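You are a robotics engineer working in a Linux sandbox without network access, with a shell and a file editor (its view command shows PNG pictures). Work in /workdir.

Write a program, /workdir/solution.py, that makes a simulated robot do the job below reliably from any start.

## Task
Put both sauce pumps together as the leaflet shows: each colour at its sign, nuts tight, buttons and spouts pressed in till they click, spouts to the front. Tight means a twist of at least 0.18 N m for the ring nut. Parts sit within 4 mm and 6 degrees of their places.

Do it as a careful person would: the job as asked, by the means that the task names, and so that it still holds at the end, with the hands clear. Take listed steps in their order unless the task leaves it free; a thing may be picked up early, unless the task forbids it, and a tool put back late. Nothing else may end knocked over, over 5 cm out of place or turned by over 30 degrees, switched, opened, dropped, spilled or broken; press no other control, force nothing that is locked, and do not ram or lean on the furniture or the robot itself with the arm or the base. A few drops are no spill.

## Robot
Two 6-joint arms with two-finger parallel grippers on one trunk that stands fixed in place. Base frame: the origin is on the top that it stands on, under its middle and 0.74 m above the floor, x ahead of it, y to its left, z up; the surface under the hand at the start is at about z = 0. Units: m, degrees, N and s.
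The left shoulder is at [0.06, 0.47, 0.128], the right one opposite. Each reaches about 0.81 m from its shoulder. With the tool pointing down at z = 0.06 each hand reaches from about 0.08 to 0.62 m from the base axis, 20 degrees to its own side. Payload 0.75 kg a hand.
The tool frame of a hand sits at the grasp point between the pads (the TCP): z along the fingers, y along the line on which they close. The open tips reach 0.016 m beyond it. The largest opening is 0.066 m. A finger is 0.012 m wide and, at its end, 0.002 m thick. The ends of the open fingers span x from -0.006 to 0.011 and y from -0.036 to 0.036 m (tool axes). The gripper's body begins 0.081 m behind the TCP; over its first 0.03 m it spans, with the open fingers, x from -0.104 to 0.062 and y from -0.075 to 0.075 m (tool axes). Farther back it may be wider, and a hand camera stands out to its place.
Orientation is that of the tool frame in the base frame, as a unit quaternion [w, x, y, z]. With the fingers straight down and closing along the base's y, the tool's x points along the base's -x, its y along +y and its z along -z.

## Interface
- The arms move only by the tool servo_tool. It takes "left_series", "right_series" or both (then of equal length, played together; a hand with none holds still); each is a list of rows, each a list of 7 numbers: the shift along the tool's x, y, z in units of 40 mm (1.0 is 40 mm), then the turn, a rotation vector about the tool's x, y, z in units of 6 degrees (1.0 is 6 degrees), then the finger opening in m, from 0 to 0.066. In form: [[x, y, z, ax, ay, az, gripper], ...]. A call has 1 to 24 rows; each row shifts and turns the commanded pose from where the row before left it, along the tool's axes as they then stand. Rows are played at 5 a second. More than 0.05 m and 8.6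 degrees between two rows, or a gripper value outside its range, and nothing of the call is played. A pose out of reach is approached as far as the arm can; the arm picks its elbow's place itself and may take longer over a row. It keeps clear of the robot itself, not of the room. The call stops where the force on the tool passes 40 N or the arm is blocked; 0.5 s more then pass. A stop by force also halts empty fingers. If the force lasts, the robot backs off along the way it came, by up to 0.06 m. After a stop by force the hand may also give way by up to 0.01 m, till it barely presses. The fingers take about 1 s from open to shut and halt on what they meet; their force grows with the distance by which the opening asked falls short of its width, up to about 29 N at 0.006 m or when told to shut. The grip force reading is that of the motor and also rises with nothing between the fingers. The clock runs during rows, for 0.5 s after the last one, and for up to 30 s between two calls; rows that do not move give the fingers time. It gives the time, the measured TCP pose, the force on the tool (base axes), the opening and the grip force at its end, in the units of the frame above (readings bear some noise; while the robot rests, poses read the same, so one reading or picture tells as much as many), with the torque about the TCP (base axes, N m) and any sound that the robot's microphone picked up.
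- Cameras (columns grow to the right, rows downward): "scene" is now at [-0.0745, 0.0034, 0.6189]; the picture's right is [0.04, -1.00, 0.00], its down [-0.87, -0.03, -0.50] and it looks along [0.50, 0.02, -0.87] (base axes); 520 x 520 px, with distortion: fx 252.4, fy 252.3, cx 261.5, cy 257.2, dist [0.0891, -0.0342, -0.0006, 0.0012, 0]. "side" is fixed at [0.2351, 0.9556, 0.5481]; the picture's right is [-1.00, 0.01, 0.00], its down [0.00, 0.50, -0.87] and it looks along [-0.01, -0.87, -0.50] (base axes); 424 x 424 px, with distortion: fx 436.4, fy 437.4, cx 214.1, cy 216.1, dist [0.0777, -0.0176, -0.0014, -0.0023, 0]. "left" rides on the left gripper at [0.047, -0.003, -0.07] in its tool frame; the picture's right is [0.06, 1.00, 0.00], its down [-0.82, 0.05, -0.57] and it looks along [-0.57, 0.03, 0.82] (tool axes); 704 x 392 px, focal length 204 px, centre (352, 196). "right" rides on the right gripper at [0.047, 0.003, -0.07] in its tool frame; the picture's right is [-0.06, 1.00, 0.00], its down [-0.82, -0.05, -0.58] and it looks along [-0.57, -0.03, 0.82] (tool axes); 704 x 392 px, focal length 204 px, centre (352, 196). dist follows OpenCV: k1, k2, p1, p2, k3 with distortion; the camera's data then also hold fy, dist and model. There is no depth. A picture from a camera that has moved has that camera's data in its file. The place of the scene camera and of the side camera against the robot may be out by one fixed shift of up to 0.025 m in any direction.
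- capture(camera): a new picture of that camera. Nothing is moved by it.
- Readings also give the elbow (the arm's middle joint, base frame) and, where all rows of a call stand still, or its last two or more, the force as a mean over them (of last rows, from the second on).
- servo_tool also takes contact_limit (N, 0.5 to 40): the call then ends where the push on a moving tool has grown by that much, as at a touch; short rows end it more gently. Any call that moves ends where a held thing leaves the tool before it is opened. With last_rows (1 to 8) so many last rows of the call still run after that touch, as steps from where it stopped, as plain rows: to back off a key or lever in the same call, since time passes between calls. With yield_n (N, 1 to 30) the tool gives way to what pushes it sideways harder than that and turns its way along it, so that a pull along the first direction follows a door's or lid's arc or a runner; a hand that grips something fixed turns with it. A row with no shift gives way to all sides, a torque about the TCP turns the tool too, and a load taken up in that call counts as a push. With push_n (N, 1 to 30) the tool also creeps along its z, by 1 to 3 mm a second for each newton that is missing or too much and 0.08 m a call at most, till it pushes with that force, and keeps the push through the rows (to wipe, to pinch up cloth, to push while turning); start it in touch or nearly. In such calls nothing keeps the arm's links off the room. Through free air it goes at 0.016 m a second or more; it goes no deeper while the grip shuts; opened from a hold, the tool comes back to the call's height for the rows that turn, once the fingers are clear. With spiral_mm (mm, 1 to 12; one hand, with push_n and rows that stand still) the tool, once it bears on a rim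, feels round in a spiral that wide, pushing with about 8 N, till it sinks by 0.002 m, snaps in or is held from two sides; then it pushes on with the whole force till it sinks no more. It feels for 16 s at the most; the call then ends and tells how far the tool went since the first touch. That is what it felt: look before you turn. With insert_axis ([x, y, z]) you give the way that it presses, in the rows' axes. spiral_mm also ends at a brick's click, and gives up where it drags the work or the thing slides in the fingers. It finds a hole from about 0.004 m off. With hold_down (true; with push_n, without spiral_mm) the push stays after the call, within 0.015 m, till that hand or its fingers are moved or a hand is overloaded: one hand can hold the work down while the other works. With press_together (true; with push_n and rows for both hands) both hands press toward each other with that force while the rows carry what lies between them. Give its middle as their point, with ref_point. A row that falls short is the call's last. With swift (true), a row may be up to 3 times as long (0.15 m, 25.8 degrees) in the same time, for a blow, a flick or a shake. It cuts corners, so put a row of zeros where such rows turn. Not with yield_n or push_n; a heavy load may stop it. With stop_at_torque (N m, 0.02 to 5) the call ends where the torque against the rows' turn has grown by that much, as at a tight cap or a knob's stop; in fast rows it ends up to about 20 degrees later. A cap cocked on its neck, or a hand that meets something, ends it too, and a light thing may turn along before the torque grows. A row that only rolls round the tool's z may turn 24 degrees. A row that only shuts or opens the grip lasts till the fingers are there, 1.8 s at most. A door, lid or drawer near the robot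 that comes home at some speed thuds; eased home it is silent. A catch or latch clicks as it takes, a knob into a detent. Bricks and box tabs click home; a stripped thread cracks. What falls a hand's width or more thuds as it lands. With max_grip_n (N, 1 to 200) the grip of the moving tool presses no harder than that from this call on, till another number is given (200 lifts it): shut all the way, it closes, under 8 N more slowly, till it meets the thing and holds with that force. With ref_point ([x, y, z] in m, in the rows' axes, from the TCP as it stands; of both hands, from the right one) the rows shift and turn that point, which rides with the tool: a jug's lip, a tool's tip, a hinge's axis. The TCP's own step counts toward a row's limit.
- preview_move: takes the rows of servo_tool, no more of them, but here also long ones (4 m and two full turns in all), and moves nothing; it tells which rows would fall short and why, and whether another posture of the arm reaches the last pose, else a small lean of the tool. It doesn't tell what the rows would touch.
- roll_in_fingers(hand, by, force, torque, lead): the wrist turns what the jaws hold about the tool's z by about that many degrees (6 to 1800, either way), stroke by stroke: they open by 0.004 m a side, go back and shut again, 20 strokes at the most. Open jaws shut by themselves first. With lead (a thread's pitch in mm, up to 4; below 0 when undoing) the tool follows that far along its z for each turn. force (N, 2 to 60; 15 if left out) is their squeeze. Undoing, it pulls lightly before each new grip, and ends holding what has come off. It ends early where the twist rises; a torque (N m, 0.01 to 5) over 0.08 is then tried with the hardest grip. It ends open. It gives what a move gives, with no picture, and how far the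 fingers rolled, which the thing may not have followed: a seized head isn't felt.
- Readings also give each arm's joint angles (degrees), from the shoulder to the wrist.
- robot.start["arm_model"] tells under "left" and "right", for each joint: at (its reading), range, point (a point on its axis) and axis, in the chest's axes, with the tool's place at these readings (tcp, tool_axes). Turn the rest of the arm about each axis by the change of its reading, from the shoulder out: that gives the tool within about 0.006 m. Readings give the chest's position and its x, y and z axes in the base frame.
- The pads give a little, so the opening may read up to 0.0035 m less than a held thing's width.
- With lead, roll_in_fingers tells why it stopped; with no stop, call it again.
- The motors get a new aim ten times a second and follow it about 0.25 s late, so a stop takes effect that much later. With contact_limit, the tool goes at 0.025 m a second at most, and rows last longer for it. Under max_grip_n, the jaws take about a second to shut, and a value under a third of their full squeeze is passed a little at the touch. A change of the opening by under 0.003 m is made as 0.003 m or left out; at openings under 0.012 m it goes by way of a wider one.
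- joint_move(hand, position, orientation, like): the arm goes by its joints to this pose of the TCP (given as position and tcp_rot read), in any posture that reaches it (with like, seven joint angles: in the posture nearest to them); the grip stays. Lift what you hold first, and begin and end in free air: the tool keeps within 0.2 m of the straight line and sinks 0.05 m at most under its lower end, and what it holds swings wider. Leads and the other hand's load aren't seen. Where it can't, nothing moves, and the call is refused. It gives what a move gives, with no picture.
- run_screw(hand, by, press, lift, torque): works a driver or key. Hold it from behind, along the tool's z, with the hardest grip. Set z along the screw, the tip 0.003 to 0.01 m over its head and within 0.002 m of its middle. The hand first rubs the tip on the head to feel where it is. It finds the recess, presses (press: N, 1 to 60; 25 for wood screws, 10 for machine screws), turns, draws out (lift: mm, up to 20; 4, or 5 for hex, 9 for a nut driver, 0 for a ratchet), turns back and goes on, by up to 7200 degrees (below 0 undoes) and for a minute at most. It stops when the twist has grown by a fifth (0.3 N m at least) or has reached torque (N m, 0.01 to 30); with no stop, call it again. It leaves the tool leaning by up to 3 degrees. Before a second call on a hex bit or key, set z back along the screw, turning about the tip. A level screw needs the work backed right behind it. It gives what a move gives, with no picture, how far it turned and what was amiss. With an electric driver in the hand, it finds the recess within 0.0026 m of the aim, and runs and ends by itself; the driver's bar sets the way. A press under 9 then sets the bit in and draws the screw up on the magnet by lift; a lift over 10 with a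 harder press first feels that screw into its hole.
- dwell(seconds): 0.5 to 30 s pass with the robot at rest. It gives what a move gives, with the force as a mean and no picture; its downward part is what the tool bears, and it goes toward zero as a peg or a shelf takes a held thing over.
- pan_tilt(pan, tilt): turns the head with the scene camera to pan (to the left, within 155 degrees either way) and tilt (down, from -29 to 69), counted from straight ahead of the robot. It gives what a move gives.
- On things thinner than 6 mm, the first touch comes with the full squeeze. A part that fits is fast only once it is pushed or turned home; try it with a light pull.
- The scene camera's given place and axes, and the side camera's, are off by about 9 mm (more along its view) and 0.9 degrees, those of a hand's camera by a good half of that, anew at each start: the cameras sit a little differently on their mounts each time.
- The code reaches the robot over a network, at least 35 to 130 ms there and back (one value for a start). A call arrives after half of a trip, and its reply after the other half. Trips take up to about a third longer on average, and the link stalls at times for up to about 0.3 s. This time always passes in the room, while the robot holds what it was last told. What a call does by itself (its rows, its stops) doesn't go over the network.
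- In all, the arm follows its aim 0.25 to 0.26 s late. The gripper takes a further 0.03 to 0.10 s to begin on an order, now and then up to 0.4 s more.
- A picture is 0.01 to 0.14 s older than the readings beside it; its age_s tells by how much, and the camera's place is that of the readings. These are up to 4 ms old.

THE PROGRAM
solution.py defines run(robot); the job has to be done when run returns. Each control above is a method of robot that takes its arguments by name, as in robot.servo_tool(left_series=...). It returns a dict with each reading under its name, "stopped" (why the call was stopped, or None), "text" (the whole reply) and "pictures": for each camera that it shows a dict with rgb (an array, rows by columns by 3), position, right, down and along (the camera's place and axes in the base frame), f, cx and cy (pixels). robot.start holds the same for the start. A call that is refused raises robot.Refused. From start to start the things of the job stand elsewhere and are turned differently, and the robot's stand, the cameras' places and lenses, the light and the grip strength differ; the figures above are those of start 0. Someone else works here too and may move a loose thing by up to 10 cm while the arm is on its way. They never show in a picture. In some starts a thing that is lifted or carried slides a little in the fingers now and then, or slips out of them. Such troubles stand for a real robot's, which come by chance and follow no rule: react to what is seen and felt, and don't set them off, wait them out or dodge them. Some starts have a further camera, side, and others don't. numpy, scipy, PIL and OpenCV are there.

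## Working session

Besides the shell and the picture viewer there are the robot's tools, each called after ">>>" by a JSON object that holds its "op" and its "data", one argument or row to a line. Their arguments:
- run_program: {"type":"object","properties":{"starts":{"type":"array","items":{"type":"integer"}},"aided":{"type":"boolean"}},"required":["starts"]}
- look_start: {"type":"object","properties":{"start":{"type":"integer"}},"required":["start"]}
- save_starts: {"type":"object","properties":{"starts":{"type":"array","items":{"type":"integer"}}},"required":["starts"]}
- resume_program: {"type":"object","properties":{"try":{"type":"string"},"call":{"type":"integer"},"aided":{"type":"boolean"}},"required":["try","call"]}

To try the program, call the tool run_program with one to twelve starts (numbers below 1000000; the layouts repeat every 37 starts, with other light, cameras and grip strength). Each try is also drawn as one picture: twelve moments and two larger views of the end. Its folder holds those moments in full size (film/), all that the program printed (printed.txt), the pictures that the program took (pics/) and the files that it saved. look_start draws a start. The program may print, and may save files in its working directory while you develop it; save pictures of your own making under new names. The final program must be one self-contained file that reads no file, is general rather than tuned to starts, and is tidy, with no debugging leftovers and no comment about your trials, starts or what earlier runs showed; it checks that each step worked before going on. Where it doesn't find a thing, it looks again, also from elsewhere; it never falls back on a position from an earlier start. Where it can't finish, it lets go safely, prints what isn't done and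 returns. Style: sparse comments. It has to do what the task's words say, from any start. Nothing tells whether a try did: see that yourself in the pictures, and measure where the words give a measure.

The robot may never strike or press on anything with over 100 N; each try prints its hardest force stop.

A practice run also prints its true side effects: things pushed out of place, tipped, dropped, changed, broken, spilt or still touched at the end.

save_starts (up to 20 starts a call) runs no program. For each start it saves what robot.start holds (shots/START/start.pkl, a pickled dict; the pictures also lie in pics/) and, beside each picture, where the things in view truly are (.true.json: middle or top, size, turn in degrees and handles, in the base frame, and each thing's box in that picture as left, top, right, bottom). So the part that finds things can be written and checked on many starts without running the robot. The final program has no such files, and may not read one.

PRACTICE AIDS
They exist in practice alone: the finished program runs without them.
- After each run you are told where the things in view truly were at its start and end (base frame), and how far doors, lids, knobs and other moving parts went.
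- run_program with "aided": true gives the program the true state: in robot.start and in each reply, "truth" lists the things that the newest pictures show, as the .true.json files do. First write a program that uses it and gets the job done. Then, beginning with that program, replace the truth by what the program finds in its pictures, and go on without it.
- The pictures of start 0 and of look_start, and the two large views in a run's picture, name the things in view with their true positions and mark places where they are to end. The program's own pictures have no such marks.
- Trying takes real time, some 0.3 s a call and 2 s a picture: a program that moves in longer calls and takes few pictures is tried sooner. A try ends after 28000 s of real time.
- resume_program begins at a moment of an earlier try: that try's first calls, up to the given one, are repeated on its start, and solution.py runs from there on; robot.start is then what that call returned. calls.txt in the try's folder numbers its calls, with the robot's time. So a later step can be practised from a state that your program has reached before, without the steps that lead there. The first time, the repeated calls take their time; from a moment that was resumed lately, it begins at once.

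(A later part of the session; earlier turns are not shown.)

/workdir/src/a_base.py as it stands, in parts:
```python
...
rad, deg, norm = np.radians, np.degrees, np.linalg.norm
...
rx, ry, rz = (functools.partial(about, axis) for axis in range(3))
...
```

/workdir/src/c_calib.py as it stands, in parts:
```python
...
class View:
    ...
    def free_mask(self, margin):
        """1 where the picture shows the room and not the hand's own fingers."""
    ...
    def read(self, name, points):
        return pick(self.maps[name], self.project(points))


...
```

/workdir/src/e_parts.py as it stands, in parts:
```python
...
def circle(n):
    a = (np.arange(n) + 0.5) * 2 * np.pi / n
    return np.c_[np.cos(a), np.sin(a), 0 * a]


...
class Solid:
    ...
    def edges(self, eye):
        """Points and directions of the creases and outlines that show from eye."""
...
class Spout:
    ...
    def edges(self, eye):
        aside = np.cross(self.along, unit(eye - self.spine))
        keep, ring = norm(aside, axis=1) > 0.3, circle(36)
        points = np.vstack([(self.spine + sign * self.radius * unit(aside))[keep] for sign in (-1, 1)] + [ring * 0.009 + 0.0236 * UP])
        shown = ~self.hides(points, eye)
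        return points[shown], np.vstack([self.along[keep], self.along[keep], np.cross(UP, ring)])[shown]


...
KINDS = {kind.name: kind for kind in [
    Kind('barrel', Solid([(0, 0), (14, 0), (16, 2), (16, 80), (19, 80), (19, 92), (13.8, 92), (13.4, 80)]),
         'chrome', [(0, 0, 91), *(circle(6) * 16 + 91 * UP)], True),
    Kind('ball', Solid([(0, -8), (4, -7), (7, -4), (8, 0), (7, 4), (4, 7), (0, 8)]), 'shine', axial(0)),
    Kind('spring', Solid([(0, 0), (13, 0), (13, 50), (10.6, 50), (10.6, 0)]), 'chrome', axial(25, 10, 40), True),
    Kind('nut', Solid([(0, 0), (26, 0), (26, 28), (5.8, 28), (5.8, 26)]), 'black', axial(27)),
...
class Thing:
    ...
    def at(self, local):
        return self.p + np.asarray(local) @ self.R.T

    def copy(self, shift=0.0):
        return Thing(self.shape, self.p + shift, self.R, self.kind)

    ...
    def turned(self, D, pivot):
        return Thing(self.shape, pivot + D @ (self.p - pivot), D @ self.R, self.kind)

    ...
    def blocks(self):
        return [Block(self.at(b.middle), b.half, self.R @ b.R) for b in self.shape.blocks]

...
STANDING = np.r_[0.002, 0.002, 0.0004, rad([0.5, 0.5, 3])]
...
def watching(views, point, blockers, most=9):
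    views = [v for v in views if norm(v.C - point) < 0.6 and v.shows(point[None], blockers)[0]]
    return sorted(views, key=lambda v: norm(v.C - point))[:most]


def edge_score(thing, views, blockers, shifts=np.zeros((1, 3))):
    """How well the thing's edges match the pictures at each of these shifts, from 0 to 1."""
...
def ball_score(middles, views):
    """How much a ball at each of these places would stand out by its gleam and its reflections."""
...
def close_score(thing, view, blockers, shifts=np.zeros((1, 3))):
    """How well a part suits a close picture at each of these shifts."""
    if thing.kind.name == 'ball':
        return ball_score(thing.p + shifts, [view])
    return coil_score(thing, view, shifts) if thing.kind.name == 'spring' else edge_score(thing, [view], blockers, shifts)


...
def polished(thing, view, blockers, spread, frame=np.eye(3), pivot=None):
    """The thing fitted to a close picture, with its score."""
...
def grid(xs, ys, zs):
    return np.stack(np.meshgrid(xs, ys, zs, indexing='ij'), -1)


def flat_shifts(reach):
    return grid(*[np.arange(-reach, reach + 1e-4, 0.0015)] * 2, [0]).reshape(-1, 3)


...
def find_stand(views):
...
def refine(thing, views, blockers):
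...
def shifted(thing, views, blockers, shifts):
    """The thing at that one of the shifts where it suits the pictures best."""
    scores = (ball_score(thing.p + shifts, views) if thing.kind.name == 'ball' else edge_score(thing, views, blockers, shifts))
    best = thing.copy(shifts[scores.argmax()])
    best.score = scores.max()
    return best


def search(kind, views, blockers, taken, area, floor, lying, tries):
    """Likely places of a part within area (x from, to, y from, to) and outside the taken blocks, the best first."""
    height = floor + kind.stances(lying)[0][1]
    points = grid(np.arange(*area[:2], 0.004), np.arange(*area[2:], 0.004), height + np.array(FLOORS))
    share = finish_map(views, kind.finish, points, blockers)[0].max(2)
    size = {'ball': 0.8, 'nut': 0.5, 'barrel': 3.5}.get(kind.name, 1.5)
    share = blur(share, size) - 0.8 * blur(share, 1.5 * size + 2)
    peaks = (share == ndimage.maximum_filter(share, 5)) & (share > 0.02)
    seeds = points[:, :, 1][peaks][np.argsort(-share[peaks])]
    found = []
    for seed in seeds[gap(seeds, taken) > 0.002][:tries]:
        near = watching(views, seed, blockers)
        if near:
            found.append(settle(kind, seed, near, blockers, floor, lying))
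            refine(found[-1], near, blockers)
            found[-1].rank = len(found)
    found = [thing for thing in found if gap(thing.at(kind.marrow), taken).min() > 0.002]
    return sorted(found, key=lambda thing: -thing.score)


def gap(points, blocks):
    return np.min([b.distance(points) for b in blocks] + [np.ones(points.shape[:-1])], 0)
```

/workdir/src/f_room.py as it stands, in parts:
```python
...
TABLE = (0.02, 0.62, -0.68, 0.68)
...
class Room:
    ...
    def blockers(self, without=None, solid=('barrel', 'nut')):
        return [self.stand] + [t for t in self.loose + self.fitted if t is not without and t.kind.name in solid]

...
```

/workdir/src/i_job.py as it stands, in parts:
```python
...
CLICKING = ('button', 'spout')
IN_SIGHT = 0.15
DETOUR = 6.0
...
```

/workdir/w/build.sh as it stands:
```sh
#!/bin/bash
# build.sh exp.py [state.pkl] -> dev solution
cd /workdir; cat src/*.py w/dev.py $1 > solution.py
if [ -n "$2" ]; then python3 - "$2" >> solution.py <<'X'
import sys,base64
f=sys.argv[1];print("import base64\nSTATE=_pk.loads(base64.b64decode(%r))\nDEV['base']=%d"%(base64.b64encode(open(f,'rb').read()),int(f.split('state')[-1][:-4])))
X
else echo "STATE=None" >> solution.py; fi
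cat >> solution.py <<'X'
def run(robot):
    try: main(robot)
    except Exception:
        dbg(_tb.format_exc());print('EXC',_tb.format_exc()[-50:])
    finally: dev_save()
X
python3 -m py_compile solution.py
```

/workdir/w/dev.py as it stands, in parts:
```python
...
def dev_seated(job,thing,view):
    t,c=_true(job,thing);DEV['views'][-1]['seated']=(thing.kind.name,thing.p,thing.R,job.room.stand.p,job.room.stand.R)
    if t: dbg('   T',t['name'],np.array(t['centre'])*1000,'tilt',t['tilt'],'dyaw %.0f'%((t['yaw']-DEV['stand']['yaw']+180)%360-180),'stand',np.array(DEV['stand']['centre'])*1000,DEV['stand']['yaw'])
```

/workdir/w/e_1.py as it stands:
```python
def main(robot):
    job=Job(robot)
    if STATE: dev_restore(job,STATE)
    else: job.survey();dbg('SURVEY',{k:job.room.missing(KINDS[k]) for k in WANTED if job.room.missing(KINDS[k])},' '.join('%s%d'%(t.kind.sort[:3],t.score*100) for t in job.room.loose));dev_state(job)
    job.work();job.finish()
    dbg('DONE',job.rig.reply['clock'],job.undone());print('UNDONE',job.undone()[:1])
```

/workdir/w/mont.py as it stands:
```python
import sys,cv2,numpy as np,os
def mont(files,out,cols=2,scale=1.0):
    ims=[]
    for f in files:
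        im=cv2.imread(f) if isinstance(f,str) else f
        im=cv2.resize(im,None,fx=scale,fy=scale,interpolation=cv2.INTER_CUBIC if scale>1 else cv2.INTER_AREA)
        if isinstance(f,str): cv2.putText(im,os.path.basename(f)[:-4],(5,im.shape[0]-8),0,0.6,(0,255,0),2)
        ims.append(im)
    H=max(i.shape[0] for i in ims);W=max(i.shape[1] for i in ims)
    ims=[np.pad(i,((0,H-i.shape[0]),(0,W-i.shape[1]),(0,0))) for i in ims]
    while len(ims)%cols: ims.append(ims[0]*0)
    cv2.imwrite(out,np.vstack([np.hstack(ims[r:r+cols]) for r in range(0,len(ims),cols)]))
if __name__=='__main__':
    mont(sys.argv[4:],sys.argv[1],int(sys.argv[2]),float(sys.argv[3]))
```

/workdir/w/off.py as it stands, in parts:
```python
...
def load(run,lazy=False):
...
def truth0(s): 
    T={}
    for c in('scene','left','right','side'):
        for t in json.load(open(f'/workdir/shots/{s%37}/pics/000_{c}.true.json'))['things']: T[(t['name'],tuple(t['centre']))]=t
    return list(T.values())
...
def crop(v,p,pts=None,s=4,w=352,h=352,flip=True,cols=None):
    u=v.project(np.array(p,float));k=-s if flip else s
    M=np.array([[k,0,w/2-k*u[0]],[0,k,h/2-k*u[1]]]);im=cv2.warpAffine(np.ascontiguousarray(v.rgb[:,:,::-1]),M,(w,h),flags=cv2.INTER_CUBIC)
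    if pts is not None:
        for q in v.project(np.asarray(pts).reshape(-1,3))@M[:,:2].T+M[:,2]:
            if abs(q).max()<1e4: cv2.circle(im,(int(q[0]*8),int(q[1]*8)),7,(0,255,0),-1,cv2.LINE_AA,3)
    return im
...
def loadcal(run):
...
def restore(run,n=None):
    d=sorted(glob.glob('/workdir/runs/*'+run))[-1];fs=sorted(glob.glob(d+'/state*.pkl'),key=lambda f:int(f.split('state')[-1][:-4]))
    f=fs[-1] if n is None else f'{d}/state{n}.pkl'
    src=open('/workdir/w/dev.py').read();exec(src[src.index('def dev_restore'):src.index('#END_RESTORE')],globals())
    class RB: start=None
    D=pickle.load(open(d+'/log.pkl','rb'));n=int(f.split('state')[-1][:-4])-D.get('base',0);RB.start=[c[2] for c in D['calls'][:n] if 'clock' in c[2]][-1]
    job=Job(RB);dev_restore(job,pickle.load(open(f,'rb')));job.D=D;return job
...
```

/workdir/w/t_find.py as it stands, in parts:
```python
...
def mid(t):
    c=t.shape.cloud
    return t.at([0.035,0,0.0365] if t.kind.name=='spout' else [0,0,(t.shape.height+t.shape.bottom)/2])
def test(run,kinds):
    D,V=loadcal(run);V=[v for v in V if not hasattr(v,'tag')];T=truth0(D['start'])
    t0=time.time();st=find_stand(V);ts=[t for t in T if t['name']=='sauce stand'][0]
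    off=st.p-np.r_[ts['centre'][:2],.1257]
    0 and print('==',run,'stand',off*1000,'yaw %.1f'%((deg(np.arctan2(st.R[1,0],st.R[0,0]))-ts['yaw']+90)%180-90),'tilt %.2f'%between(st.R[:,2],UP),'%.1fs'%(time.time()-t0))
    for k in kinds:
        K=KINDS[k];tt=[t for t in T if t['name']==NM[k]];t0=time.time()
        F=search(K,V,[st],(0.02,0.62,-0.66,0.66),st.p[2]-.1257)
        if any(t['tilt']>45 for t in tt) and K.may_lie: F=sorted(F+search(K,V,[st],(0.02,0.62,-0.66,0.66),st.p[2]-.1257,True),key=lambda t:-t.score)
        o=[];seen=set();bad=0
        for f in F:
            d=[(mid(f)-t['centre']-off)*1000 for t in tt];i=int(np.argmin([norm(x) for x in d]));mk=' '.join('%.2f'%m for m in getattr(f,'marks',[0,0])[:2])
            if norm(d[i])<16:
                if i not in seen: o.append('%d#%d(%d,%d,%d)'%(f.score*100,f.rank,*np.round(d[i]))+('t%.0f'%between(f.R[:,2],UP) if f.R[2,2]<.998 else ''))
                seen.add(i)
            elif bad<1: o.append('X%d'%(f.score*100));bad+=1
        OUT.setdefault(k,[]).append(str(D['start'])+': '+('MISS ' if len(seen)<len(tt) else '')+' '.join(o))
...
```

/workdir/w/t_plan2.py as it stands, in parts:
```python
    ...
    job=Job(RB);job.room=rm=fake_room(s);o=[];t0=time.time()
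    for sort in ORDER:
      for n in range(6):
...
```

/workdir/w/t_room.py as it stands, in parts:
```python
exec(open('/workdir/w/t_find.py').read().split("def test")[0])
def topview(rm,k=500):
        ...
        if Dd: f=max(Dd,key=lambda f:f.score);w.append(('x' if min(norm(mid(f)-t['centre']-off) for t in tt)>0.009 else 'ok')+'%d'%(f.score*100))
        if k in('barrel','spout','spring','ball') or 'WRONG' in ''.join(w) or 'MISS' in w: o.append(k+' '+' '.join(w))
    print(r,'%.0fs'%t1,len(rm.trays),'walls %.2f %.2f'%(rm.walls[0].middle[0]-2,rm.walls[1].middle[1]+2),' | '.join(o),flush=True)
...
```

```bash
cd /workdir && export OMP_NUM_THREADS=1 && cat > w/t7.py <<'X'
exec(open('/workdir/w/t_find.py').read().split("def test")[0])
ims=[]
for r in ('34','26'):
    D,V=loadcal('009_start'+r);T=truth0(D['start']);st=find_stand(V);ts=[t for t in T if t['name']=='sauce stand'][0];off=st.p-np.r_[ts['centre'][:2],.1257]
    K=KINDS['spout'];F=search(K,V,[st],st.blocks,TABLE,st.p[2]-.1257,False,30)
    tt=[t for t in T if t['name']=='spout'];print([(t['centre'],t['yaw']-90) for t in tt])
    for f in F[:6]: print(f.rank,'%.2f'%f.score,(mid(f)-off)*1000,'yaw %.0f'%deg(np.arctan2(f.R[1,0],f.R[0,0])),'z %.1f'%(f.p[2]*1000))
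    f=[f for f in F if 0.3<f.score<0.36][0]
    for v in watching(V,mid(f),[st])[:4]: ims.append(crop(v,mid(f),f.edges(v,[st])[0],s=2,w=300,h=260))
mont(ims,'w/a.png',4,1)
X
python3 w/t7.py
```

```text
[([0.367, 0.199, 0.044], -187.0), ([0.366, -0.376, 0.044], -184.0)]
2 0.52 [ 366.6  -376.4    43.96] yaw 176 z 8.1
3 0.51 [ 366.68 -376.46   43.96] yaw 176 z 8.1
8 0.34 [364.07 199.54  44.65] yaw -8 z 9.5
9 0.31 [368.71 200.14  44.73] yaw -7 z 9.6
19 0.24 [544.78 310.98  45.08] yaw 82 z 10.9
15 0.23 [546.88 212.23  32.72] yaw -8 z -3.2
[([0.381, 0.18, 0.044], -182.0), ([0.387, -0.419, 0.044], -180.0)]
4 0.53 [ 387.62 -421.46   44.57] yaw 179 z 7.9
1 0.44 [ 382.18 -420.88   44.91] yaw 178 z 8.5
9 0.44 [383.01 178.28  44.78] yaw 176 z 8.0
7 0.35 [376.36 178.53  43.76] yaw 177 z 7.5
16 0.26 [556.43 244.42  37.87] yaw 66 z 0.9
15 0.21 [520.46 460.54  36.46] yaw -112 z -0.4
```

View /workdir/w/a.png

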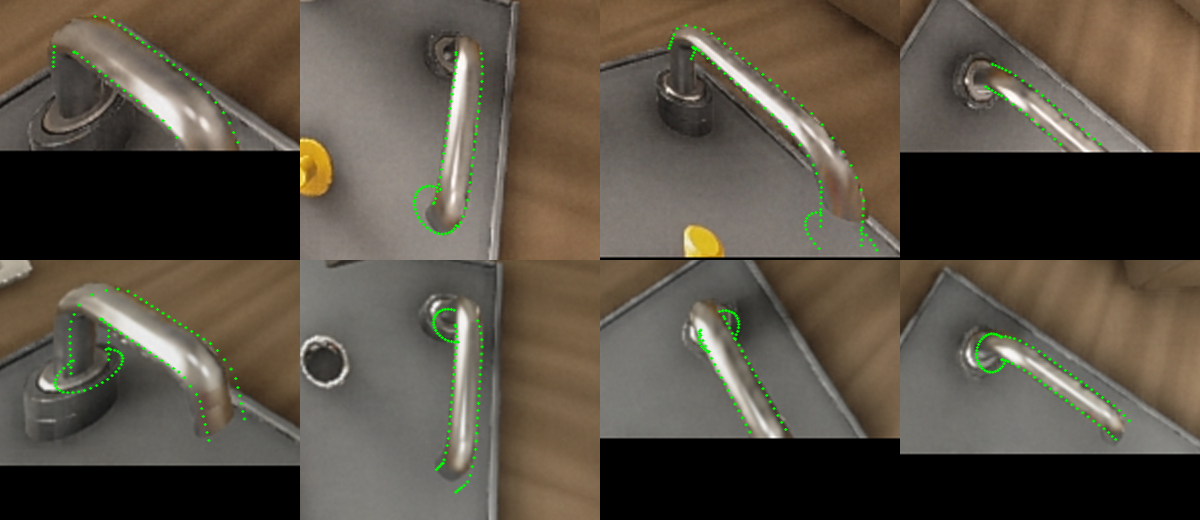

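```bash
cd /workdir && export OMP_NUM_THREADS=1 && python3 - <<'X'
s=open('src/e_parts.py').read()
s=s.replace('''def search(kind,''','''def reconsidered(thing, views, blockers):
    """The best of a long part's places, as it may have been fitted end for end, or somewhat along itself."""
    middle = thing.at((thing.shape.cloud.min(0) + thing.shape.cloud.max(0)) / 2)
    heading = thing.R[:, 2 if thing.shape.round else 0]
    shifts = grid(np.arange(-0.012, 0.0121, 0.0015), *[[-0.0015, 0, 0.0015]] * 2).reshape(-1, 3) @ rz(np.arctan2(heading[1], heading[0])).T
    guesses = [shifted(thing.turned(rz(angle), middle), views, blockers, shifts) for angle in rad([-3, 3, 177, 183])]
    for guess in guesses:
        refine(guess, views, blockers)
    return max([thing] + guesses, key=lambda guess: guess.score)


def search(kind,''')
s=s.replace("""            found[-1].rank = len(found)
""","""            if found[-1].score > 0.15 and (lying or not kind.shape.round):
                found[-1] = reconsidered(found[-1], near, blockers)
            found[-1].rank = len(found)
""")
open('src/e_parts.py','w').write(s)
X
sed -i "s/if k in('barrel','spout','spring','ball')/if k in('spout','spring','ball') or 'plunger' in k/" w/t_room.py
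(python3 w/t_room.py 0,2,4,5,8,14,15 w/b.png > w/o0.txt 2>&1 &  python3 w/t_room.py 19,21,26,28,29,31,34 w/c.png > w/o1.txt 2>&1; wait; cat w/o0.txt w/o1.txt | sed 's/walls.*[0-9] \(red\|yellow\) pl/pl/; s/plunger//g')
cat > w/t8.py <<'X'
exec(open('w/off.py').read())
# relocate statistics: hover views of 022 runs
for run in ('022_start0','022_start6','022_start1'):
    job=restore(run,None if 0 else sorted(int(f.split('state')[-1][:-4]) for f in glob.glob('runs/'+run+'/state*.pkl'))[0]);D,V=load(run,lazy=True);o=[]
    for i in range(35,len(V)):
        if V[i].held and not V[i-1].held:
            v=V[i-1];v.rgb=cv2.imread(v.file)[:,:,::-1].copy();v.free=v.free_mask(2);c=V[i].hand[0]
            t=min([t for t in job.room.loose if t.kind.name==V[i].held[0]],key=lambda t:norm(t.p-c));job.room.loose.remove(t)
            bl=job.room.blockers(t);sh=flat_shifts(.024);sc=close_score(t,v,bl,sh)-4*norm(sh,axis=1);b=polished(t.copy(sh[sc.argmax()]),v,bl,STANDING);neg=[]
            for d in circle(6)*0.05:
                u=t.copy(d)
                if gap(u.at(u.kind.marrow),job.room.blocks()).min()<0: continue
                sc=close_score(u,v,bl,sh)-4*norm(sh,axis=1);neg.append(polished(u.copy(sh[sc.argmax()]),v,bl,STANDING).score)
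            o.append('%s %d(%.1f) n%d'%(t.kind.sort,b.score*100,norm(b.p-t.p)*1000,max(neg+[0])*100));del v.maps
    print(run,' | '.join(o))
X
python3 w/t8.py
```

```text
0 29s 2  57#1 x0 | yellow  55#1 x9 | spout 54#3 52#6 x20 | spring 48#4 39#2 x9 | ball 82#1 49#2 x23
2 39s 2  59#1 x0 | yellow  53#1 x5 | spout 57#3 48#8 x26 | spring 56#4 25#3 x17 | ball 83#1 MISS x29
4 15s 2  62#1 x11 | yellow  57#1 x0 | spout 56#4 53#5 x8 | spring 51#2 40#1 x16 | ball 70#1 47#3 x19
5 37s 2  59#1 x2 | yellow  60#1 x7 | spout 56#6 46#9 x18 | spring 53#2 35#6 x17 | ball 85#1 79#2 x47
8 15s 2  44#1 x0 | yellow  59#1 x1 | spout 49#3 45#4 x7 | spring 45#3 38#2 x8 | ball 78#1 58#2 x43
14 20s 2  59#1 x3 | yellow  58#1 x3 | spout 51#1 47#3 x9 | spring 50#5 32#4 x18 | ball 71#1 70#2 x12
15 17s 2  64#1 x0 | yellow  56#2 x10 | spout 54#3 51#5 x17 | spring 46#2 40#1 x11 | ball 75#1 73#2 x18
19 22s 2  52#1 x11 | yellow  61#1 x1 | spout 55#5 49#6 x9 | spring 53#1 42#6 x14 | ball 83#1 60#2 x36
21 15s 2  54#1 x0 | yellow  42#1 x0 | spout 56#2 44#5 | spring 53#2 37#3 x13 | ball 85#1 69#2 x27
26 17s 2  53#1 x0 | yellow  60#1 x15 | spout 58#4 48#6 | spring 47#6 44#2 x14 | ball 76#2 65#1 x26
28 15s 2  57#1 x10 | yellow  64#1 x10 | spout 54#2 48#6 x12 | spring 47#2 41#1 x10 | ball 74#1 60#2 x26
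29 14s 2  51#1 x0 | yellow  39#1 x0 | spout 49#6 49#1 | spring 43#4 42#5 x9 | ball 61#1 41#5 x35
31 29s 2  60#1 x15 | yellow  63#1 x2 | spout 42#6 57#6 x21 | spring 49#1 34#4 x13 | ball 78#1 52#2 x19
34 33s 2  54#1 x5 | yellow  55#1 x4 | spout 52#1 47#6 x23 | spring 46#4 36#1 x10 | ball 84#1 46#3 x26
022_start0 barrel 58(0.5) n16 | barrel 60(0.4) n15 | ball 39(0.2) n15 | ball 47(0.9) n4 | spring 65(0.7) n20 | spring 56(0.9) n22 | plunger 50(0.2) n4 | plunger 46(0.5) n12 | nut 48(0.9) n15 | nut 38(0.6) n10 | button 52(0.2) n9 | button 58(0.2) n9 | spout 45(0.8) n31 | spout 47(0.3) n18
022_start6 barrel 58(0.4) n15 | barrel 57(0.2) n17 | ball 43(0.7) n27 | ball 48(0.6) n15 | spring 83(0.4) n21 | spring 60(1.6) n16 | plunger 54(0.5) n10
022_start1 barrel 58(0.6) n14 | barrel 58(0.5) n19 | ball 45(1.2) n17 | ball 48(0.3) n7 | spring 66(0.8) n17 | spring 48(0.6) n9 | plunger 50(0.2) n7 | plunger 53(0.3) n4 | nut 51(0.5) n16 | nut 34(0.6) n6 | button 52(0.7) n13
```

```bash
cd /workdir && export OMP_NUM_THREADS=1 && sed -i 's/^IN_SIGHT = 0.15/IN_SIGHT = 0.3/' src/i_job.py && sed -i 's/for sort in ORDER:/for sort in [s for s in STEPS if s!="twist"]:/' w/t_plan2.py && python3 w/t_plan2.py 0,4 && w/build.sh w/e_1.py && python3 -m pyflakes solution.py 2>/dev/null | head
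```

```text
0 barR(8>7)1 barL(0>0)0 balR(0>0)1 balL(-8>0)1 sprR(-14>-14)2 sprL(0>0)0 pluL(0>0)0 pluR(0>0)0 nutL(-8>-8)1 nutR(0>0)0 butL(0>0)0 butR(8>7)0 spoR(-8>-7)2 spoL(0>0)0 15s
4 barR(0>0)0 barL(0>0)0 balR(-8>0)2 balL(14>0)1 sprR(0>0)0 sprL(0>0)0 *plu_R(-41>57)2 pluR(0>0)0 pluL(0>0)0 nutR(0>0)0 nutL(0>0)0 butR(22>22)1 butL(7>8)0 spoR(0>0)1 spoL(0>0)0 18s
```

>>> {"op": "run_program", "data": {
  "starts": [0,1,3,6],
  "aided": true
}}

```text
start 0: the program ran to its end; ended at 175 s after 85 calls; force stops 0; side effects: sp barrel1 is still touched; picture: runs/023_start0/film.png
truly, at the start (base frame, m): sauce stand middle [0.199, -0.001, 0.071], turned -10.0 degrees; pump barrel middle [0.353, 0.351, 0.054], turned -167.0 degrees; valve ball middle [0.29, 0.438, 0.016], turned 134.0 degrees; pump spring middle [0.388, 0.295, 0.033], turned -150.0 degrees; red plunger middle [0.304, -0.298, 0.04], turned 33.0 degrees; pump barrel middle [0.429, -0.121, 0.046], turned 80.0 degrees; valve ball middle [0.423, -0.391, 0.008], turned -89.0 degrees; pump spring middle [0.194, -0.383, 0.033], turned 155.0 degrees; yellow plunger middle [0.289, 0.318, 0.04], turned 16.0 degrees; ring nut middle [0.237, 0.408, 0.022], turned -93.0 degrees; red pump button middle [0.232, 0.331, 0.022], turned -93.0 degrees; spout middle [0.322, 0.24, 0.044], turned -93.0 degrees; ring nut middle [0.225, -0.205, 0.022], turned -87.0 degrees; yellow pump button middle [0.242, -0.267, 0.022], turned 76.0 degrees; spout middle [0.328, -0.362, 0.044], turned -87.0 degrees; grey parts tray middle [0.287, 0.33, 0.015], turned -93.0 degrees
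truly, at the end (base frame, m): sauce stand middle [0.199, -0.001, 0.071], turned -10.0 degrees; pump barrel middle [0.353, 0.351, 0.054], turned -167.0 degrees; valve ball middle [0.29, 0.438, 0.016], turned 134.0 degrees; pump spring middle [0.388, 0.295, 0.033], turned -150.0 degrees; red plunger middle [0.304, -0.298, 0.04], turned 33.0 degrees; pump barrel middle [0.258, 0.001, 0.216], turned 102.0 degrees; valve ball middle [0.423, -0.391, 0.008], turned -89.0 degrees; pump spring middle [0.194, -0.383, 0.033], turned 155.0 degrees; yellow plunger middle [0.289, 0.318, 0.04], turned 16.0 degrees; ring nut middle [0.237, 0.408, 0.022], turned -93.0 degrees; red pump button middle [0.232, 0.331, 0.022], turned -93.0 degrees; spout middle [0.322, 0.24, 0.044], turned -93.0 degrees; ring nut middle [0.225, -0.205, 0.022], turned -87.0 degrees; yellow pump button middle [0.242, -0.267, 0.022], turned 76.0 degrees; spout middle [0.328, -0.362, 0.044], turned -87.0 degrees; yellow t-shirt middle [0.518, 0.017, 0.038], its own corners (two of the hem, then the upper outer ends) [[0.603, 0.006, 0.002], [0.513, -0.01, 0.002], [0.5, 0.117, 0.001], [0.575, -0.058, 0.002]], the middle of its top edge [0.429, 0.077, 0.001], 17% lying open
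EXC eError: 'NoneType' object has no attribute 'name'

start 1: the program ran to its end; ended at 172 s after 85 calls; force stops 0; side effects: sp barrel1 is still touched; picture: runs/023_start1/film.png
truly, at the start (base frame, m): sauce stand middle [0.269, 0.026, 0.071], turned 174.0 degrees; pump barrel middle [0.307, 0.275, 0.054], turned 110.0 degrees; valve ball middle [0.325, 0.179, 0.008], turned 96.0 degrees; pump spring middle [0.157, 0.197, 0.025], turned 106.0 degrees; red plunger middle [0.317, -0.254, 0.04], turned -88.0 degrees; pump barrel middle [0.347, -0.167, 0.054], turned -88.0 degrees; valve ball middle [0.226, -0.347, 0.016], turned -164.0 degrees; pump spring middle [0.37, -0.231, 0.033], turned -88.0 degrees; yellow plunger middle [0.354, 0.335, 0.04], turned -35.0 degrees; ring nut middle [0.235, 0.385, 0.022], turned -90.0 degrees; red pump button middle [0.235, 0.308, 0.022], turned -90.0 degrees; spout middle [0.329, 0.222, 0.044], turned -90.0 degrees; ring nut middle [0.204, -0.178, 0.022], turned -142.0 degrees; yellow pump button middle [0.225, -0.261, 0.022], turned -88.0 degrees; spout middle [0.322, -0.344, 0.044], turned -88.0 degrees; grey parts tray middle [0.29, 0.31, 0.015], turned -90.0 degrees
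truly, at the end (base frame, m): sauce stand middle [0.269, 0.026, 0.071], turned 174.0 degrees; pump barrel middle [0.307, 0.275, 0.054], turned 110.0 degrees; valve ball middle [0.325, 0.179, 0.008], turned 96.0 degrees; pump spring middle [0.157, 0.197, 0.025], turned 106.0 degrees; red plunger middle [0.317, -0.254, 0.04], turned -88.0 degrees; pump barrel middle [0.329, 0.0, 0.217], turned -81.0 degrees; valve ball middle [0.226, -0.347, 0.016], turned -164.0 degrees; pump spring middle [0.37, -0.231, 0.033], turned -88.0 degrees; yellow plunger middle [0.354, 0.335, 0.04], turned -35.0 degrees; ring nut middle [0.235, 0.385, 0.022], turned -90.0 degrees; red pump button middle [0.235, 0.308, 0.022], turned -90.0 degrees; spout middle [0.329, 0.222, 0.044], turned -90.0 degrees; ring nut middle [0.204, -0.178, 0.022], turned -142.0 degrees; yellow pump button middle [0.225, -0.261, 0.022], turned -88.0 degrees; spout middle [0.322, -0.344, 0.044], turned -88.0 degrees; yellow t-shirt middle [0.518, 0.017, 0.038], its own corners (two of the hem, then the upper outer ends) [[0.603, 0.006, 0.002], [0.513, -0.01, 0.002], [0.5, 0.117, 0.001], [0.575, -0.058, 0.002]], the middle of its top edge [0.429, 0.078, 0.001], 17% lying open
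EXC eError: 'NoneType' object has no attribute 'name'

start 3: the program ran to its end; ended at 170 s after 86 calls; force stops 0; side effects: sp barrel1 is still touched; picture: runs/023_start3/film.png
truly, at the start (base frame, m): sauce stand middle [0.268, 0.034, 0.071], turned 169.0 degrees; pump barrel middle [0.369, 0.314, 0.054], turned 1.0 degrees; valve ball middle [0.371, 0.264, 0.016], turned 5.0 degrees; pump spring middle [0.435, 0.32, 0.033], turned -176.0 degrees; red plunger middle [0.451, -0.256, 0.04], turned -59.0 degrees; pump barrel middle [0.361, -0.198, 0.054], turned 46.0 degrees; valve ball middle [0.356, -0.261, 0.016], turned -81.0 degrees; pump spring middle [0.357, -0.304, 0.033], turned 73.0 degrees; yellow plunger middle [0.358, 0.409, 0.04], turned 149.0 degrees; ring nut middle [0.289, 0.386, 0.022], turned -88.0 degrees; red pump button middle [0.311, 0.308, 0.022], turned -96.0 degrees; spout middle [0.39, 0.227, 0.044], turned -88.0 degrees; ring nut middle [0.286, -0.242, 0.022], turned -77.0 degrees; yellow pump button middle [0.303, -0.317, 0.022], turned -77.0 degrees; spout middle [0.415, -0.379, 0.044], turned -77.0 degrees; grey parts tray middle [0.347, 0.313, 0.015], turned -88.0 degrees
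truly, at the end (base frame, m): sauce stand middle [0.268, 0.034, 0.071], turned 169.0 degrees; pump barrel middle [0.369, 0.314, 0.054], turned 1.0 degrees; valve ball middle [0.371, 0.264, 0.016], turned 5.0 degrees; pump spring middle [0.435, 0.32, 0.033], turned -176.0 degrees; red plunger middle [0.451, -0.256, 0.04], turned -59.0 degrees; pump barrel middle [0.32, 0.005, 0.212], turned 61.0 degrees; valve ball middle [0.356, -0.261, 0.016], turned -81.0 degrees; pump spring middle [0.357, -0.304, 0.033], turned 73.0 degrees; yellow plunger middle [0.358, 0.409, 0.04], turned 149.0 degrees; ring nut middle [0.289, 0.386, 0.022], turned -88.0 degrees; red pump button middle [0.311, 0.308, 0.022], turned -96.0 degrees; spout middle [0.39, 0.227, 0.044], turned -88.0 degrees; ring nut middle [0.286, -0.242, 0.022], turned -77.0 degrees; yellow pump button middle [0.303, -0.317, 0.022], turned -77.0 degrees; spout middle [0.415, -0.379, 0.044], turned -77.0 degrees; yellow t-shirt middle [0.568, 0.017, 0.038], its own corners (two of the hem, then the upper outer ends) [[0.653, 0.006, 0.002], [0.563, -0.01, 0.002], [0.55, 0.117, 0.001], [0.625, -0.058, 0.002]], the middle of its top edge [0.479, 0.078, 0.001], 17% lying open
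EXC eError: 'NoneType' object has no attribute 'name'

start 6: the program ran to its end; ended at 167 s after 86 calls; force stops 0; side effects: sp barrel0 is still touched; picture: runs/023_start6/film.png
truly, at the start (base frame, m): sauce stand middle [0.239, -0.059, 0.071], turned 22.0 degrees; pump barrel middle [0.385, 0.399, 0.046], turned 75.0 degrees; valve ball middle [0.472, 0.301, 0.008], turned -175.0 degrees; pump spring middle [0.367, 0.332, 0.033], turned -148.0 degrees; red plunger middle [0.355, -0.279, 0.04], turned -156.0 degrees; pump barrel middle [0.47, -0.176, 0.046], turned -99.0 degrees; valve ball middle [0.367, -0.438, 0.008], turned -101.0 degrees; pump spring middle [0.366, -0.214, 0.033], turned 158.0 degrees; yellow plunger middle [0.382, 0.234, 0.04], turned -29.0 degrees; ring nut middle [0.299, 0.348, 0.022], turned -40.0 degrees; red pump button middle [0.297, 0.223, 0.022], turned -144.0 degrees; spout middle [0.379, 0.172, 0.044], turned -90.0 degrees; ring nut middle [0.285, -0.235, 0.022], turned -90.0 degrees; yellow pump button middle [0.285, -0.312, 0.022], turned -90.0 degrees; spout middle [0.38, -0.398, 0.044], turned -90.0 degrees; grey parts tray middle [0.34, 0.26, 0.015], turned -90.0 degrees
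truly, at the end (base frame, m): sauce stand middle [0.239, -0.059, 0.071], turned 22.0 degrees; pump barrel middle [0.286, -0.021, 0.212], turned 15.0 degrees; valve ball middle [0.472, 0.301, 0.008], turned -175.0 degrees; pump spring middle [0.367, 0.332, 0.033], turned -148.0 degrees; red plunger middle [0.355, -0.279, 0.04], turned -156.0 degrees; pump barrel middle [0.47, -0.176, 0.046], turned -99.0 degrees; valve ball middle [0.367, -0.438, 0.008], turned -101.0 degrees; pump spring middle [0.366, -0.214, 0.033], turned 158.0 degrees; yellow plunger middle [0.382, 0.234, 0.04], turned -29.0 degrees; ring nut middle [0.299, 0.348, 0.022], turned -40.0 degrees; red pump button middle [0.297, 0.223, 0.022], turned -144.0 degrees; spout middle [0.379, 0.172, 0.044], turned -90.0 degrees; ring nut middle [0.285, -0.235, 0.022], turned -90.0 degrees; yellow pump button middle [0.285, -0.312, 0.022], turned -90.0 degrees; spout middle [0.38, -0.398, 0.044], turned -90.0 degrees; yellow t-shirt middle [0.568, -0.033, 0.038], its own corners (two of the hem, then the upper outer ends) [[0.653, -0.044, 0.002], [0.563, -0.06, 0.002], [0.55, 0.067, 0.001], [0.625, -0.108, 0.002]], the middle of its top edge [0.479, 0.028, 0.001], 17% lying open
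EXC eError: 'NoneType' object has no attribute 'name'
```

```bash
cd /workdir && python3 - <<'X'
s=open('src/e_parts.py').read()
s=s.replace("scores = (ball_score(thing.p + shifts, views) if thing.kind.name == 'ball' else edge_score(thing, views, blockers, shifts))","scores = ball_score(thing.p + shifts, views) if thing.kind is KINDS['ball'] else edge_score(thing, views, blockers, shifts)")
open('src/e_parts.py','w').write(s)
X
cat runs/023_start0/dbg.txt | cut -c1-160 | head -12; tail -1 runs/023_start*/dbg.txt; w/build.sh w/e_1.py runs/023_start0/state74.pkl
```

```text
[74] SURVEY {} but70 but74 plu61 plu60 nut58 nut51 bar67 bar55 spo55 spo53 spr50 spr47 bal79 bal53
[74] STATE 74
[74] STEP barrel yellow 0.6 [0.6, 0.6, 0.4, 0.6]
[74] take right barrel tilt 8 [ 0.42 -0.12 -0.  ] 
[76]   relocate [-0.17 -0.44  0.15] score 0.60
[80]   miss [-0.5  -0.28  0.51] width 36.6 ERR -1,-1,-1 t0/0
[83]   in hand [-0.12 -0.06 -0.09] [-0.02 -0.13 -0.  ] score 0.50 width 36.6 ERR -0,-1,-1 t0/0
[85]   in hand [-0.48 -0.2   2.63] [-0.    0.4   0.06] score 0.45 width 36.6 ERR 1,0,-3 t1/3
[85] Traceback (most recent call last):
  File "solution.py", line 1887, in run
    try: main(robot)
         ~~~~^^^^^^^tail: option used in invalid context -- 1
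```

>>> {"op": "resume_program", "data": {
  "try": "023_start0",
  "call": 74,
  "aided": true
}}

```text
start 0: the program ran to its end; ended at 2046 s after 1043 calls; force stops 0; side effects: none; picture: runs/024_start0/film.png
truly, at the start (base frame, m): sauce stand middle [0.199, -0.001, 0.071], turned -10.0 degrees; pump barrel middle [0.353, 0.351, 0.054], turned -167.0 degrees; valve ball middle [0.29, 0.438, 0.016], turned 134.0 degrees; pump spring middle [0.388, 0.295, 0.033], turned -150.0 degrees; red plunger middle [0.304, -0.298, 0.04], turned 33.0 degrees; pump barrel middle [0.429, -0.121, 0.046], turned 80.0 degrees; valve ball middle [0.423, -0.391, 0.008], turned -89.0 degrees; pump spring middle [0.194, -0.383, 0.033], turned 155.0 degrees; yellow plunger middle [0.289, 0.318, 0.04], turned 16.0 degrees; ring nut middle [0.237, 0.408, 0.022], turned -93.0 degrees; red pump button middle [0.232, 0.331, 0.022], turned -93.0 degrees; spout middle [0.322, 0.24, 0.044], turned -93.0 degrees; ring nut middle [0.225, -0.205, 0.022], turned -87.0 degrees; yellow pump button middle [0.242, -0.267, 0.022], turned 76.0 degrees; spout middle [0.328, -0.362, 0.044], turned -87.0 degrees; grey parts tray middle [0.287, 0.33, 0.015], turned -93.0 degrees
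truly, at the end (base frame, m): sauce stand middle [0.204, 0.012, 0.071], turned -5.0 degrees; pump barrel middle [0.144, 0.032, 0.107], turned 164.0 degrees; valve ball middle [0.265, 0.021, 0.073], turned -64.0 degrees; pump spring middle [0.265, 0.021, 0.096], turned 141.0 degrees; red plunger middle [0.144, 0.032, 0.153], turned 111.0 degrees; pump barrel middle [0.265, 0.021, 0.107], turned 109.0 degrees; valve ball middle [0.144, 0.032, 0.073], turned 8.0 degrees; pump spring middle [0.145, 0.032, 0.096], turned 179.0 degrees; yellow plunger middle [0.265, 0.021, 0.153], turned 21.0 degrees; ring nut middle [0.145, 0.032, 0.143], turned -93.0 degrees; red pump button middle [0.232, 0.331, 0.022], turned -93.0 degrees; spout middle [0.322, 0.24, 0.044], turned -93.0 degrees; ring nut middle [0.265, 0.022, 0.149], turned -141.0 degrees; yellow pump button middle [0.242, -0.267, 0.022], turned 76.0 degrees; spout middle [0.328, -0.362, 0.044], turned -87.0 degrees; grey parts tray middle [0.287, 0.33, 0.015], turned -93.0 degrees
Trying again: the part does not stay put in the fingers
Trying again: the part does not stay put in the fingers
Trying again: the red pump's nut is not down and tight
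Trying again: the stand is not where it was
Trying again: the stand is not where it was
Trying again: the stand is not where it was
Trying again: no clear way
Trying again: no clear way
Trying again: out of reach
Trying again: out of reach
Trying again: out of reach
UNDONE [('twist', 'yellow')]
```

```bash
cd /workdir; cut -c1-150 runs/024_start0/dbg.txt | grep -v "EXTRA {'stopped" | awk 'NR<=135'
```

```text
[74] STEP barrel yellow 0.6 [0.6, 0.6, 0.4, 0.6]
[74] take right barrel tilt 8 [ 0.42 -0.12 -0.  ] 
[76]   relocate [0.07 0.05 0.19] score 0.60
[80]   miss [-0.57 -0.24 -1.44] width 36.6 ERR -1,-1,-1 t0/0
[83]   in hand [0.2  0.02 0.03] [-0.02 -0.14 -0.03] score 0.49 width 36.6 ERR 0,-1,-1 t0/0
[85]   in hand MOVED [-0.15  0.12  3.53] [0.04 0.41 0.02] score 0.44 width 36.6 ERR 0,1,-4 t1/2
[85]   stand moved [-0.08 -0.01 -0.08] score 0.71
[87]   in hand [-0.54 -0.28  2.46] [0.08 0.16 0.05] score 0.43 width 36.6 ERR 1,0,-2 t2/3
[87]   stand moved [ 0.25 -0.05 -0.03] score 0.71
[88]   hone [ 0.49 -0.35 -0.95] lean 0.1
[89]   in hand [ 2.33 -0.08  3.01] [-0.18  1.9   0.1 ] score 0.44 width 36.6 ERR -0,-1,-3 t1/0
[91]   hone [ 0.29  0.23 -2.18] lean 1.3
[92]   in hand [-0.03 -0.23  3.43] [0.09 0.49 0.03] score 0.45 width 36.6 ERR 0,0,-3 t0/1
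[96]   hone [ 0.24  0.63 -2.13] lean 0.7
[97]   in hand [-0.45 -0.38  3.38] [0.07 0.42 0.06] score 0.46 width 36.6 ERR 1,1,-3 t0/0
[99]   in hand MOVED [3.19 0.39 2.59] [-0.3   2.63  0.27] score 0.46 width 36.6 ERR -0,-1,-2 t4/2
[99]   sunk [-2.49 -3.42 -7.93] [ -5.5 -11.3  -8.5]
[100]   down [-1.69 -1.02  1.86] [-3.  -6.5 -2.5]
[105]   stand moved [ 0.22 -0.9  -0.25] score 0.72
[105]   seated barrel [0.45 0.45 0.44 0.43 0.4  0.37 0.33]
[105]    T pump barrel [261.   4. 107.] tilt 0 dyaw 114 stand [199.  -1.  71.] -10.0
[105] STATE 105
[105] STEP barrel red 0.4 [0.4]
[105] take left barrel tilt 0 [0.35 0.35 0.  ] 
[108]   relocate [-0.19 -0.17  0.24] score 0.60
[112]   miss [ 0.82 -0.1   0.62] width 36.6 ERR -1,2,-2 t0/0
[115]   in hand [-0.08 -0.04 -0.47] [-0.12 -0.14  0.02] score 0.47 width 36.6 ERR -0,3,-2 t0/1
[117]   in hand MOVED [ 1.23 -0.03  2.7 ] [-0.04  0.59  0.01] score 0.48 width 36.0 ERR -1,3,-1 t2/2
[117]   stand moved [-0.32  1.99 -0.05] score 0.56
[119]   in hand [ 1.13 -0.02 -0.15] [0.07 0.74 0.02] score 0.46 width 36.0 ERR 1,1,3 t2/2
[119]   stand moved [ 0.11 -0.11  0.1 ] score 0.62
[121]   hone [0.32 0.1  1.89] lean 0.5
[122]   in hand [1.22 0.24 2.66] [-0.03  0.64  0.01] score 0.48 width 36.0 ERR -1,1,-1 t0/1
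[124]   in hand [1.24 0.24 0.09] [ 0.06  0.76 -0.02] score 0.44 width 36.0 ERR 0,1,2 t1/3
[124]   sunk [ 0.57  0.53 -7.52] [-2.1  6.2 -7.4]
[125]   down [0.45 0.57 0.47] [ 0.6 -0.3  0. ]
[130]   stand moved [-0.08  0.48 -0.03] score 0.61
[130]   seated barrel [0.45 0.48 0.48 0.47 0.44 0.4  0.36]
[130]    T pump barrel [143.  24. 107.] tilt 0 dyaw 167 stand [199.  -1.  71.] -10.0
[130] STATE 130
[130] STEP ball yellow 2.0 [1.4, 1.4, 2.0, 2.0]
[130] take left ball tilt 0 [0.29 0.44 0.02] 
[132]   relocate [-0.13  0.1  -0.01] score 0.38
[136]   miss [0.83 0.15 0.28] width 14.1 ERR 0,0,0 t0/1
[139]   stand moved [0.07 0.27 0.48] score 0.62
[140]   hone [-0.11 -0.06  1.7 ] lean 0.3
[141]   EXTRA {'heard': 'thud'}
[145]   stand moved [-0.04  0.11  0.09] score 0.65
[145]   seated ball [0. 0. 0. 0. 0. 0. 0.]
[145]    T valve ball [261.   4.  73.] tilt 103 dyaw -59 stand [199.  -1.  71.] -10.0
[145] STATE 145
[145] STEP ball red 1.4 [1.4]
[145] take right ball tilt 0 [ 0.42 -0.39  0.01] 
[148]   relocate [-1.33 -1.56  0.01] score 0.48
[153]   miss [-0.16 -0.19 -0.29] width 14.1 ERR 0,-4,-0 t0/6
[157]   stand moved [ 0.04 -1.76 -0.45] score 0.63
[158]   hone [-0.04 -0.1   1.39] lean 0.5
[159]   EXTRA {'heard': 'thud'}
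[163]   stand moved [ 0.19 -1.09 -0.64] score 0.66
[163]   seated ball [0. 0. 0. 0. 0. 0. 0.]
[163]    T valve ball [143.  24.  73.] tilt 109 dyaw 12 stand [199.  -1.  71.] -10.0
[163] STATE 163
[163] STEP spring yellow 1.7 [1.7, 1.7, 0.5, 0.6]
[163] take right spring tilt 16 [ 0.19 -0.38  0.01] 
[165]   relocate [0.41 0.46 0.02] score 0.63
[172]   miss [ 1.11 -0.35 -0.9 ] width 24.6 ERR 2,-1,-0 t1/2
[175]   in hand [ 0.75 -0.02 -1.17] [-0.  0.  0.] score 0.54 width 24.6 ERR 0,-0,2 t2/2
[177]   in hand MOVED [-4.11 -0.01 -1.97] [ 0. -6. -0.] score 0.53 width 24.6 ERR 2,-1,-0 t6/3
[177]   stand moved [-0.1  -0.15  0.23] score 0.62
[179]   in hand MOVED [ 1.84  0.35 -0.8 ] [-0. -0.  0.] score 0.62 width 24.6 ERR -0,1,0 t6/6
[179]   stand moved [-0.04 -0.26 -0.04] score 0.57
[181]   in hand MOVED [-3.23  0.09 -2.47] [-0. -6. -0.] score 0.59 width 24.6 ERR 2,-1,0 t6/3
[181]   stand moved [-0.1   0.32  0.1 ] score 0.60
[183]   hone [ 0.02 -0.47 -1.38] lean 0.3
[184]   in hand [-3.27  0.24 -2.62] [-0. -6. -0.] score 0.54 width 24.6 ERR 2,-0,0 t0/5
[186]   sunk [ 0.51  1.05 -1.47] [ 0.1 -1.5  3.6]
[186]   BLOCKED
[188]   in hand [-3.27  0.24 -2.62] [-0. -6. -0.] score 0.00 width 24.6 ERR 2,-1,-0 t0/6
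[190]   hone [-0.47 -0.49  0.62] lean 0.5
[191]   in hand [-3.38  0.05 -2.57] [-0. -6.  0.] score 0.51 width 24.6 ERR 2,-1,-0 t0/6
[193]   sunk [ 0.27  0.3  -1.5 ] [-0.6 -2.8  2.6]
[193]   BLOCKED
[195]   in hand [-2.7   0.43 -3.32] [-0. -6.  0.] score 0.51 width 24.6 ERR 2,-0,0 t0/6
[196]   hone [-0.2   0.57 -1.42] lean 0.9
[197]   in hand [-3.64  0.19 -2.81] [-0. -6.  0.] score 0.51 width 24.6 ERR 3,-1,-1 t0/6
[199]   hone [-0.02 -0.24 -1.24] lean 0.7
[200]   in hand MOVED [ 4.44 -0.25 -2.18] [-0.  3.  0.] score 0.52 width 24.6 ERR -1,1,2 t8/6
[203]   hone [0.41 0.15 0.16] lean 0.6
[204]   in hand MOVED [-4.01 -0.11 -2.62] [-0. -6. -0.] score 0.55 width 24.6 ERR 2,-2,-0 t9/3
[205]   hone [ 0.45 -0.01  1.16] lean 0.3
[206]   in hand MOVED [ 4.7  -0.08 -2.88] [ 0.  3. -0.] score 0.55 width 24.6 ERR -1,1,3 t8/6
[208]   hone [ 0.37 -0.23 -1.72] lean 0.1
[209]   in hand MOVED [-3.45  0.09 -3.17] [-0. -6.  0.] score 0.55 width 24.6 ERR 2,-2,0 t9/3
[209] TROUBLE the part does not stay put in the fingers
[212]   in hand MOVED [ 3.07  0.57 -0.44] [-0.  3. -0.] score 0.60 width 24.6 ERR -1,1,-0 t9/6
[212]   stand moved [ 0.34 -0.25 -0.16] score 0.57
[214]   in hand MOVED [-4.08  0.41 -2.87] [ 0. -6. -0.] score 0.55 width 24.6 ERR 2,-0,-0 t9/4
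[214]   stand moved [ 0.05  0.14 -0.09] score 0.58
[216]   in hand MOVED [ 1.61  0.51 -0.96] [ 0. -0.  0.] score 0.59 width 24.6 ERR -1,1,1 t6/7
[216]   stand moved [-0.01 -0.2  -0.15] score 0.57
[218]   hone [ 0.52  0.35 -0.7 ] lean 0.3
[219]   in hand MOVED [-4.27  0.38 -2.94] [-0. -6.  0.] score 0.56 width 24.6 ERR 2,-0,0 t6/0
[221]   hone [-0.31  0.2   0.48] lean 0.2
[222]   in hand MOVED [ 3.98 -0.05 -1.78] [0. 3. 0.] score 0.56 width 24.6 ERR -1,0,2 t8/6
[224]   hone [0.1  0.56 0.76] lean 0.6
[225]   in hand MOVED [-4.38  0.54 -2.02] [ 0. -6.  0.] score 0.52 width 24.6 ERR 3,-1,-0 t9/3
[226]   hone [ 0.4   0.36 -1.51] lean 0.1
[227]   in hand MOVED [ 3.47  0.38 -1.23] [ 0.  3. -0.] score 0.57 width 24.6 ERR -2,0,1 t9/6
[231]   hone [ 0.29  0.71 -0.66] lean 0.7
[232]   in hand MOVED [-4.04  0.28 -2.82] [-0. -6.  0.] score 0.55 width 24.6 ERR 2,-0,1 t9/3
[232] TROUBLE the part does not stay put in the fingers
[235]   in hand MOVED [-0.64 -0.13 -1.47] [ 0. -0.  0.] score 0.65 width 24.6 ERR -0,1,1 t0/1
[237]   in hand [-1.03  0.07 -1.53] [-0. -0.  0.] score 0.64 width 24.6 ERR -0,1,1 t5/5
[239]   in hand [-0.82 -0.35 -1.42] [ 0. -0.  0.] score 0.58 width 24.6 ERR -0,1,2 t0/1
[240]   set down [-1.04 -1.92  0.76] tilt 16
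[243]   relocate [-0.73 -0.49  0.01] score 0.72
[243] STEP spring red 0.8 [0.5, 0.6, 0.8, 0.8]
[243] take right spring tilt 0 [ 0.1  -0.26 -0.  ] 
[245]   relocate [0.33 0.7  0.05] score 0.64
[251]   miss [ 1.2   0.05 -0.6 ] width 24.3 ERR 2,0,1 t0/0
[254]   in hand [ 0.01  0.24 -0.47] [ 0.  0. -0.] score 0.64 width 24.3 ERR -0,0,2 t0/0
[256]   in hand [-0.05  0.39 -0.41] [-0.  0. -0.] score 0.38 width 24.3 ERR -0,1,-0 t2/3
[256]   stand moved [-0.37  0.92  0.25] score 0.63
[258]   hone [ 0.13  0.42 -1.82] lean 0.1
[259]   in hand [ 2.8   0.6  -1.06] [ 0.  3. -0.] score 0.40 width 24.3 ERR -0,-2,-0 t2/0
[262]   hone [-0.07 -0.2  -2.32] lean 2.6
[263]   in hand [ 0.11  0.42 -0.16] [0. 0. 0.] score 0.30 width 24.3 ERR 1,-0,-0 t0/0
[269]   hone [0.25 0.91 1.16] lean 2.6
[270]   in hand [ 2.    0.52 -0.28] [ 0.  3. -0.] score 0.43 width 24.3 ERR -0,-1,-1 t5/2
[272]   hone [ 0.04  0.17 -2.68] lean 0.1
[273]   in hand [-0.12  0.51 -0.35] [0. 0. 0.] score 0.33 width 24.3 ERR -0,-0,-1 t3/3
[279]   hone [-0.37  0.66  0.13] lean 1.5
[280]   in hand [ 0.18  0.53 -0.1 ] [ 0.  0. -0.] score 0.29 width 24.3 ERR 0,-0,-1 t1/1
[281]   sunk [-0.2  -1.92 -7.79] [-0.4 -3.2 -3.8]
[282]   down [-0.67 -0.46 -1.27] [-0.4  1.  -4. ]
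```

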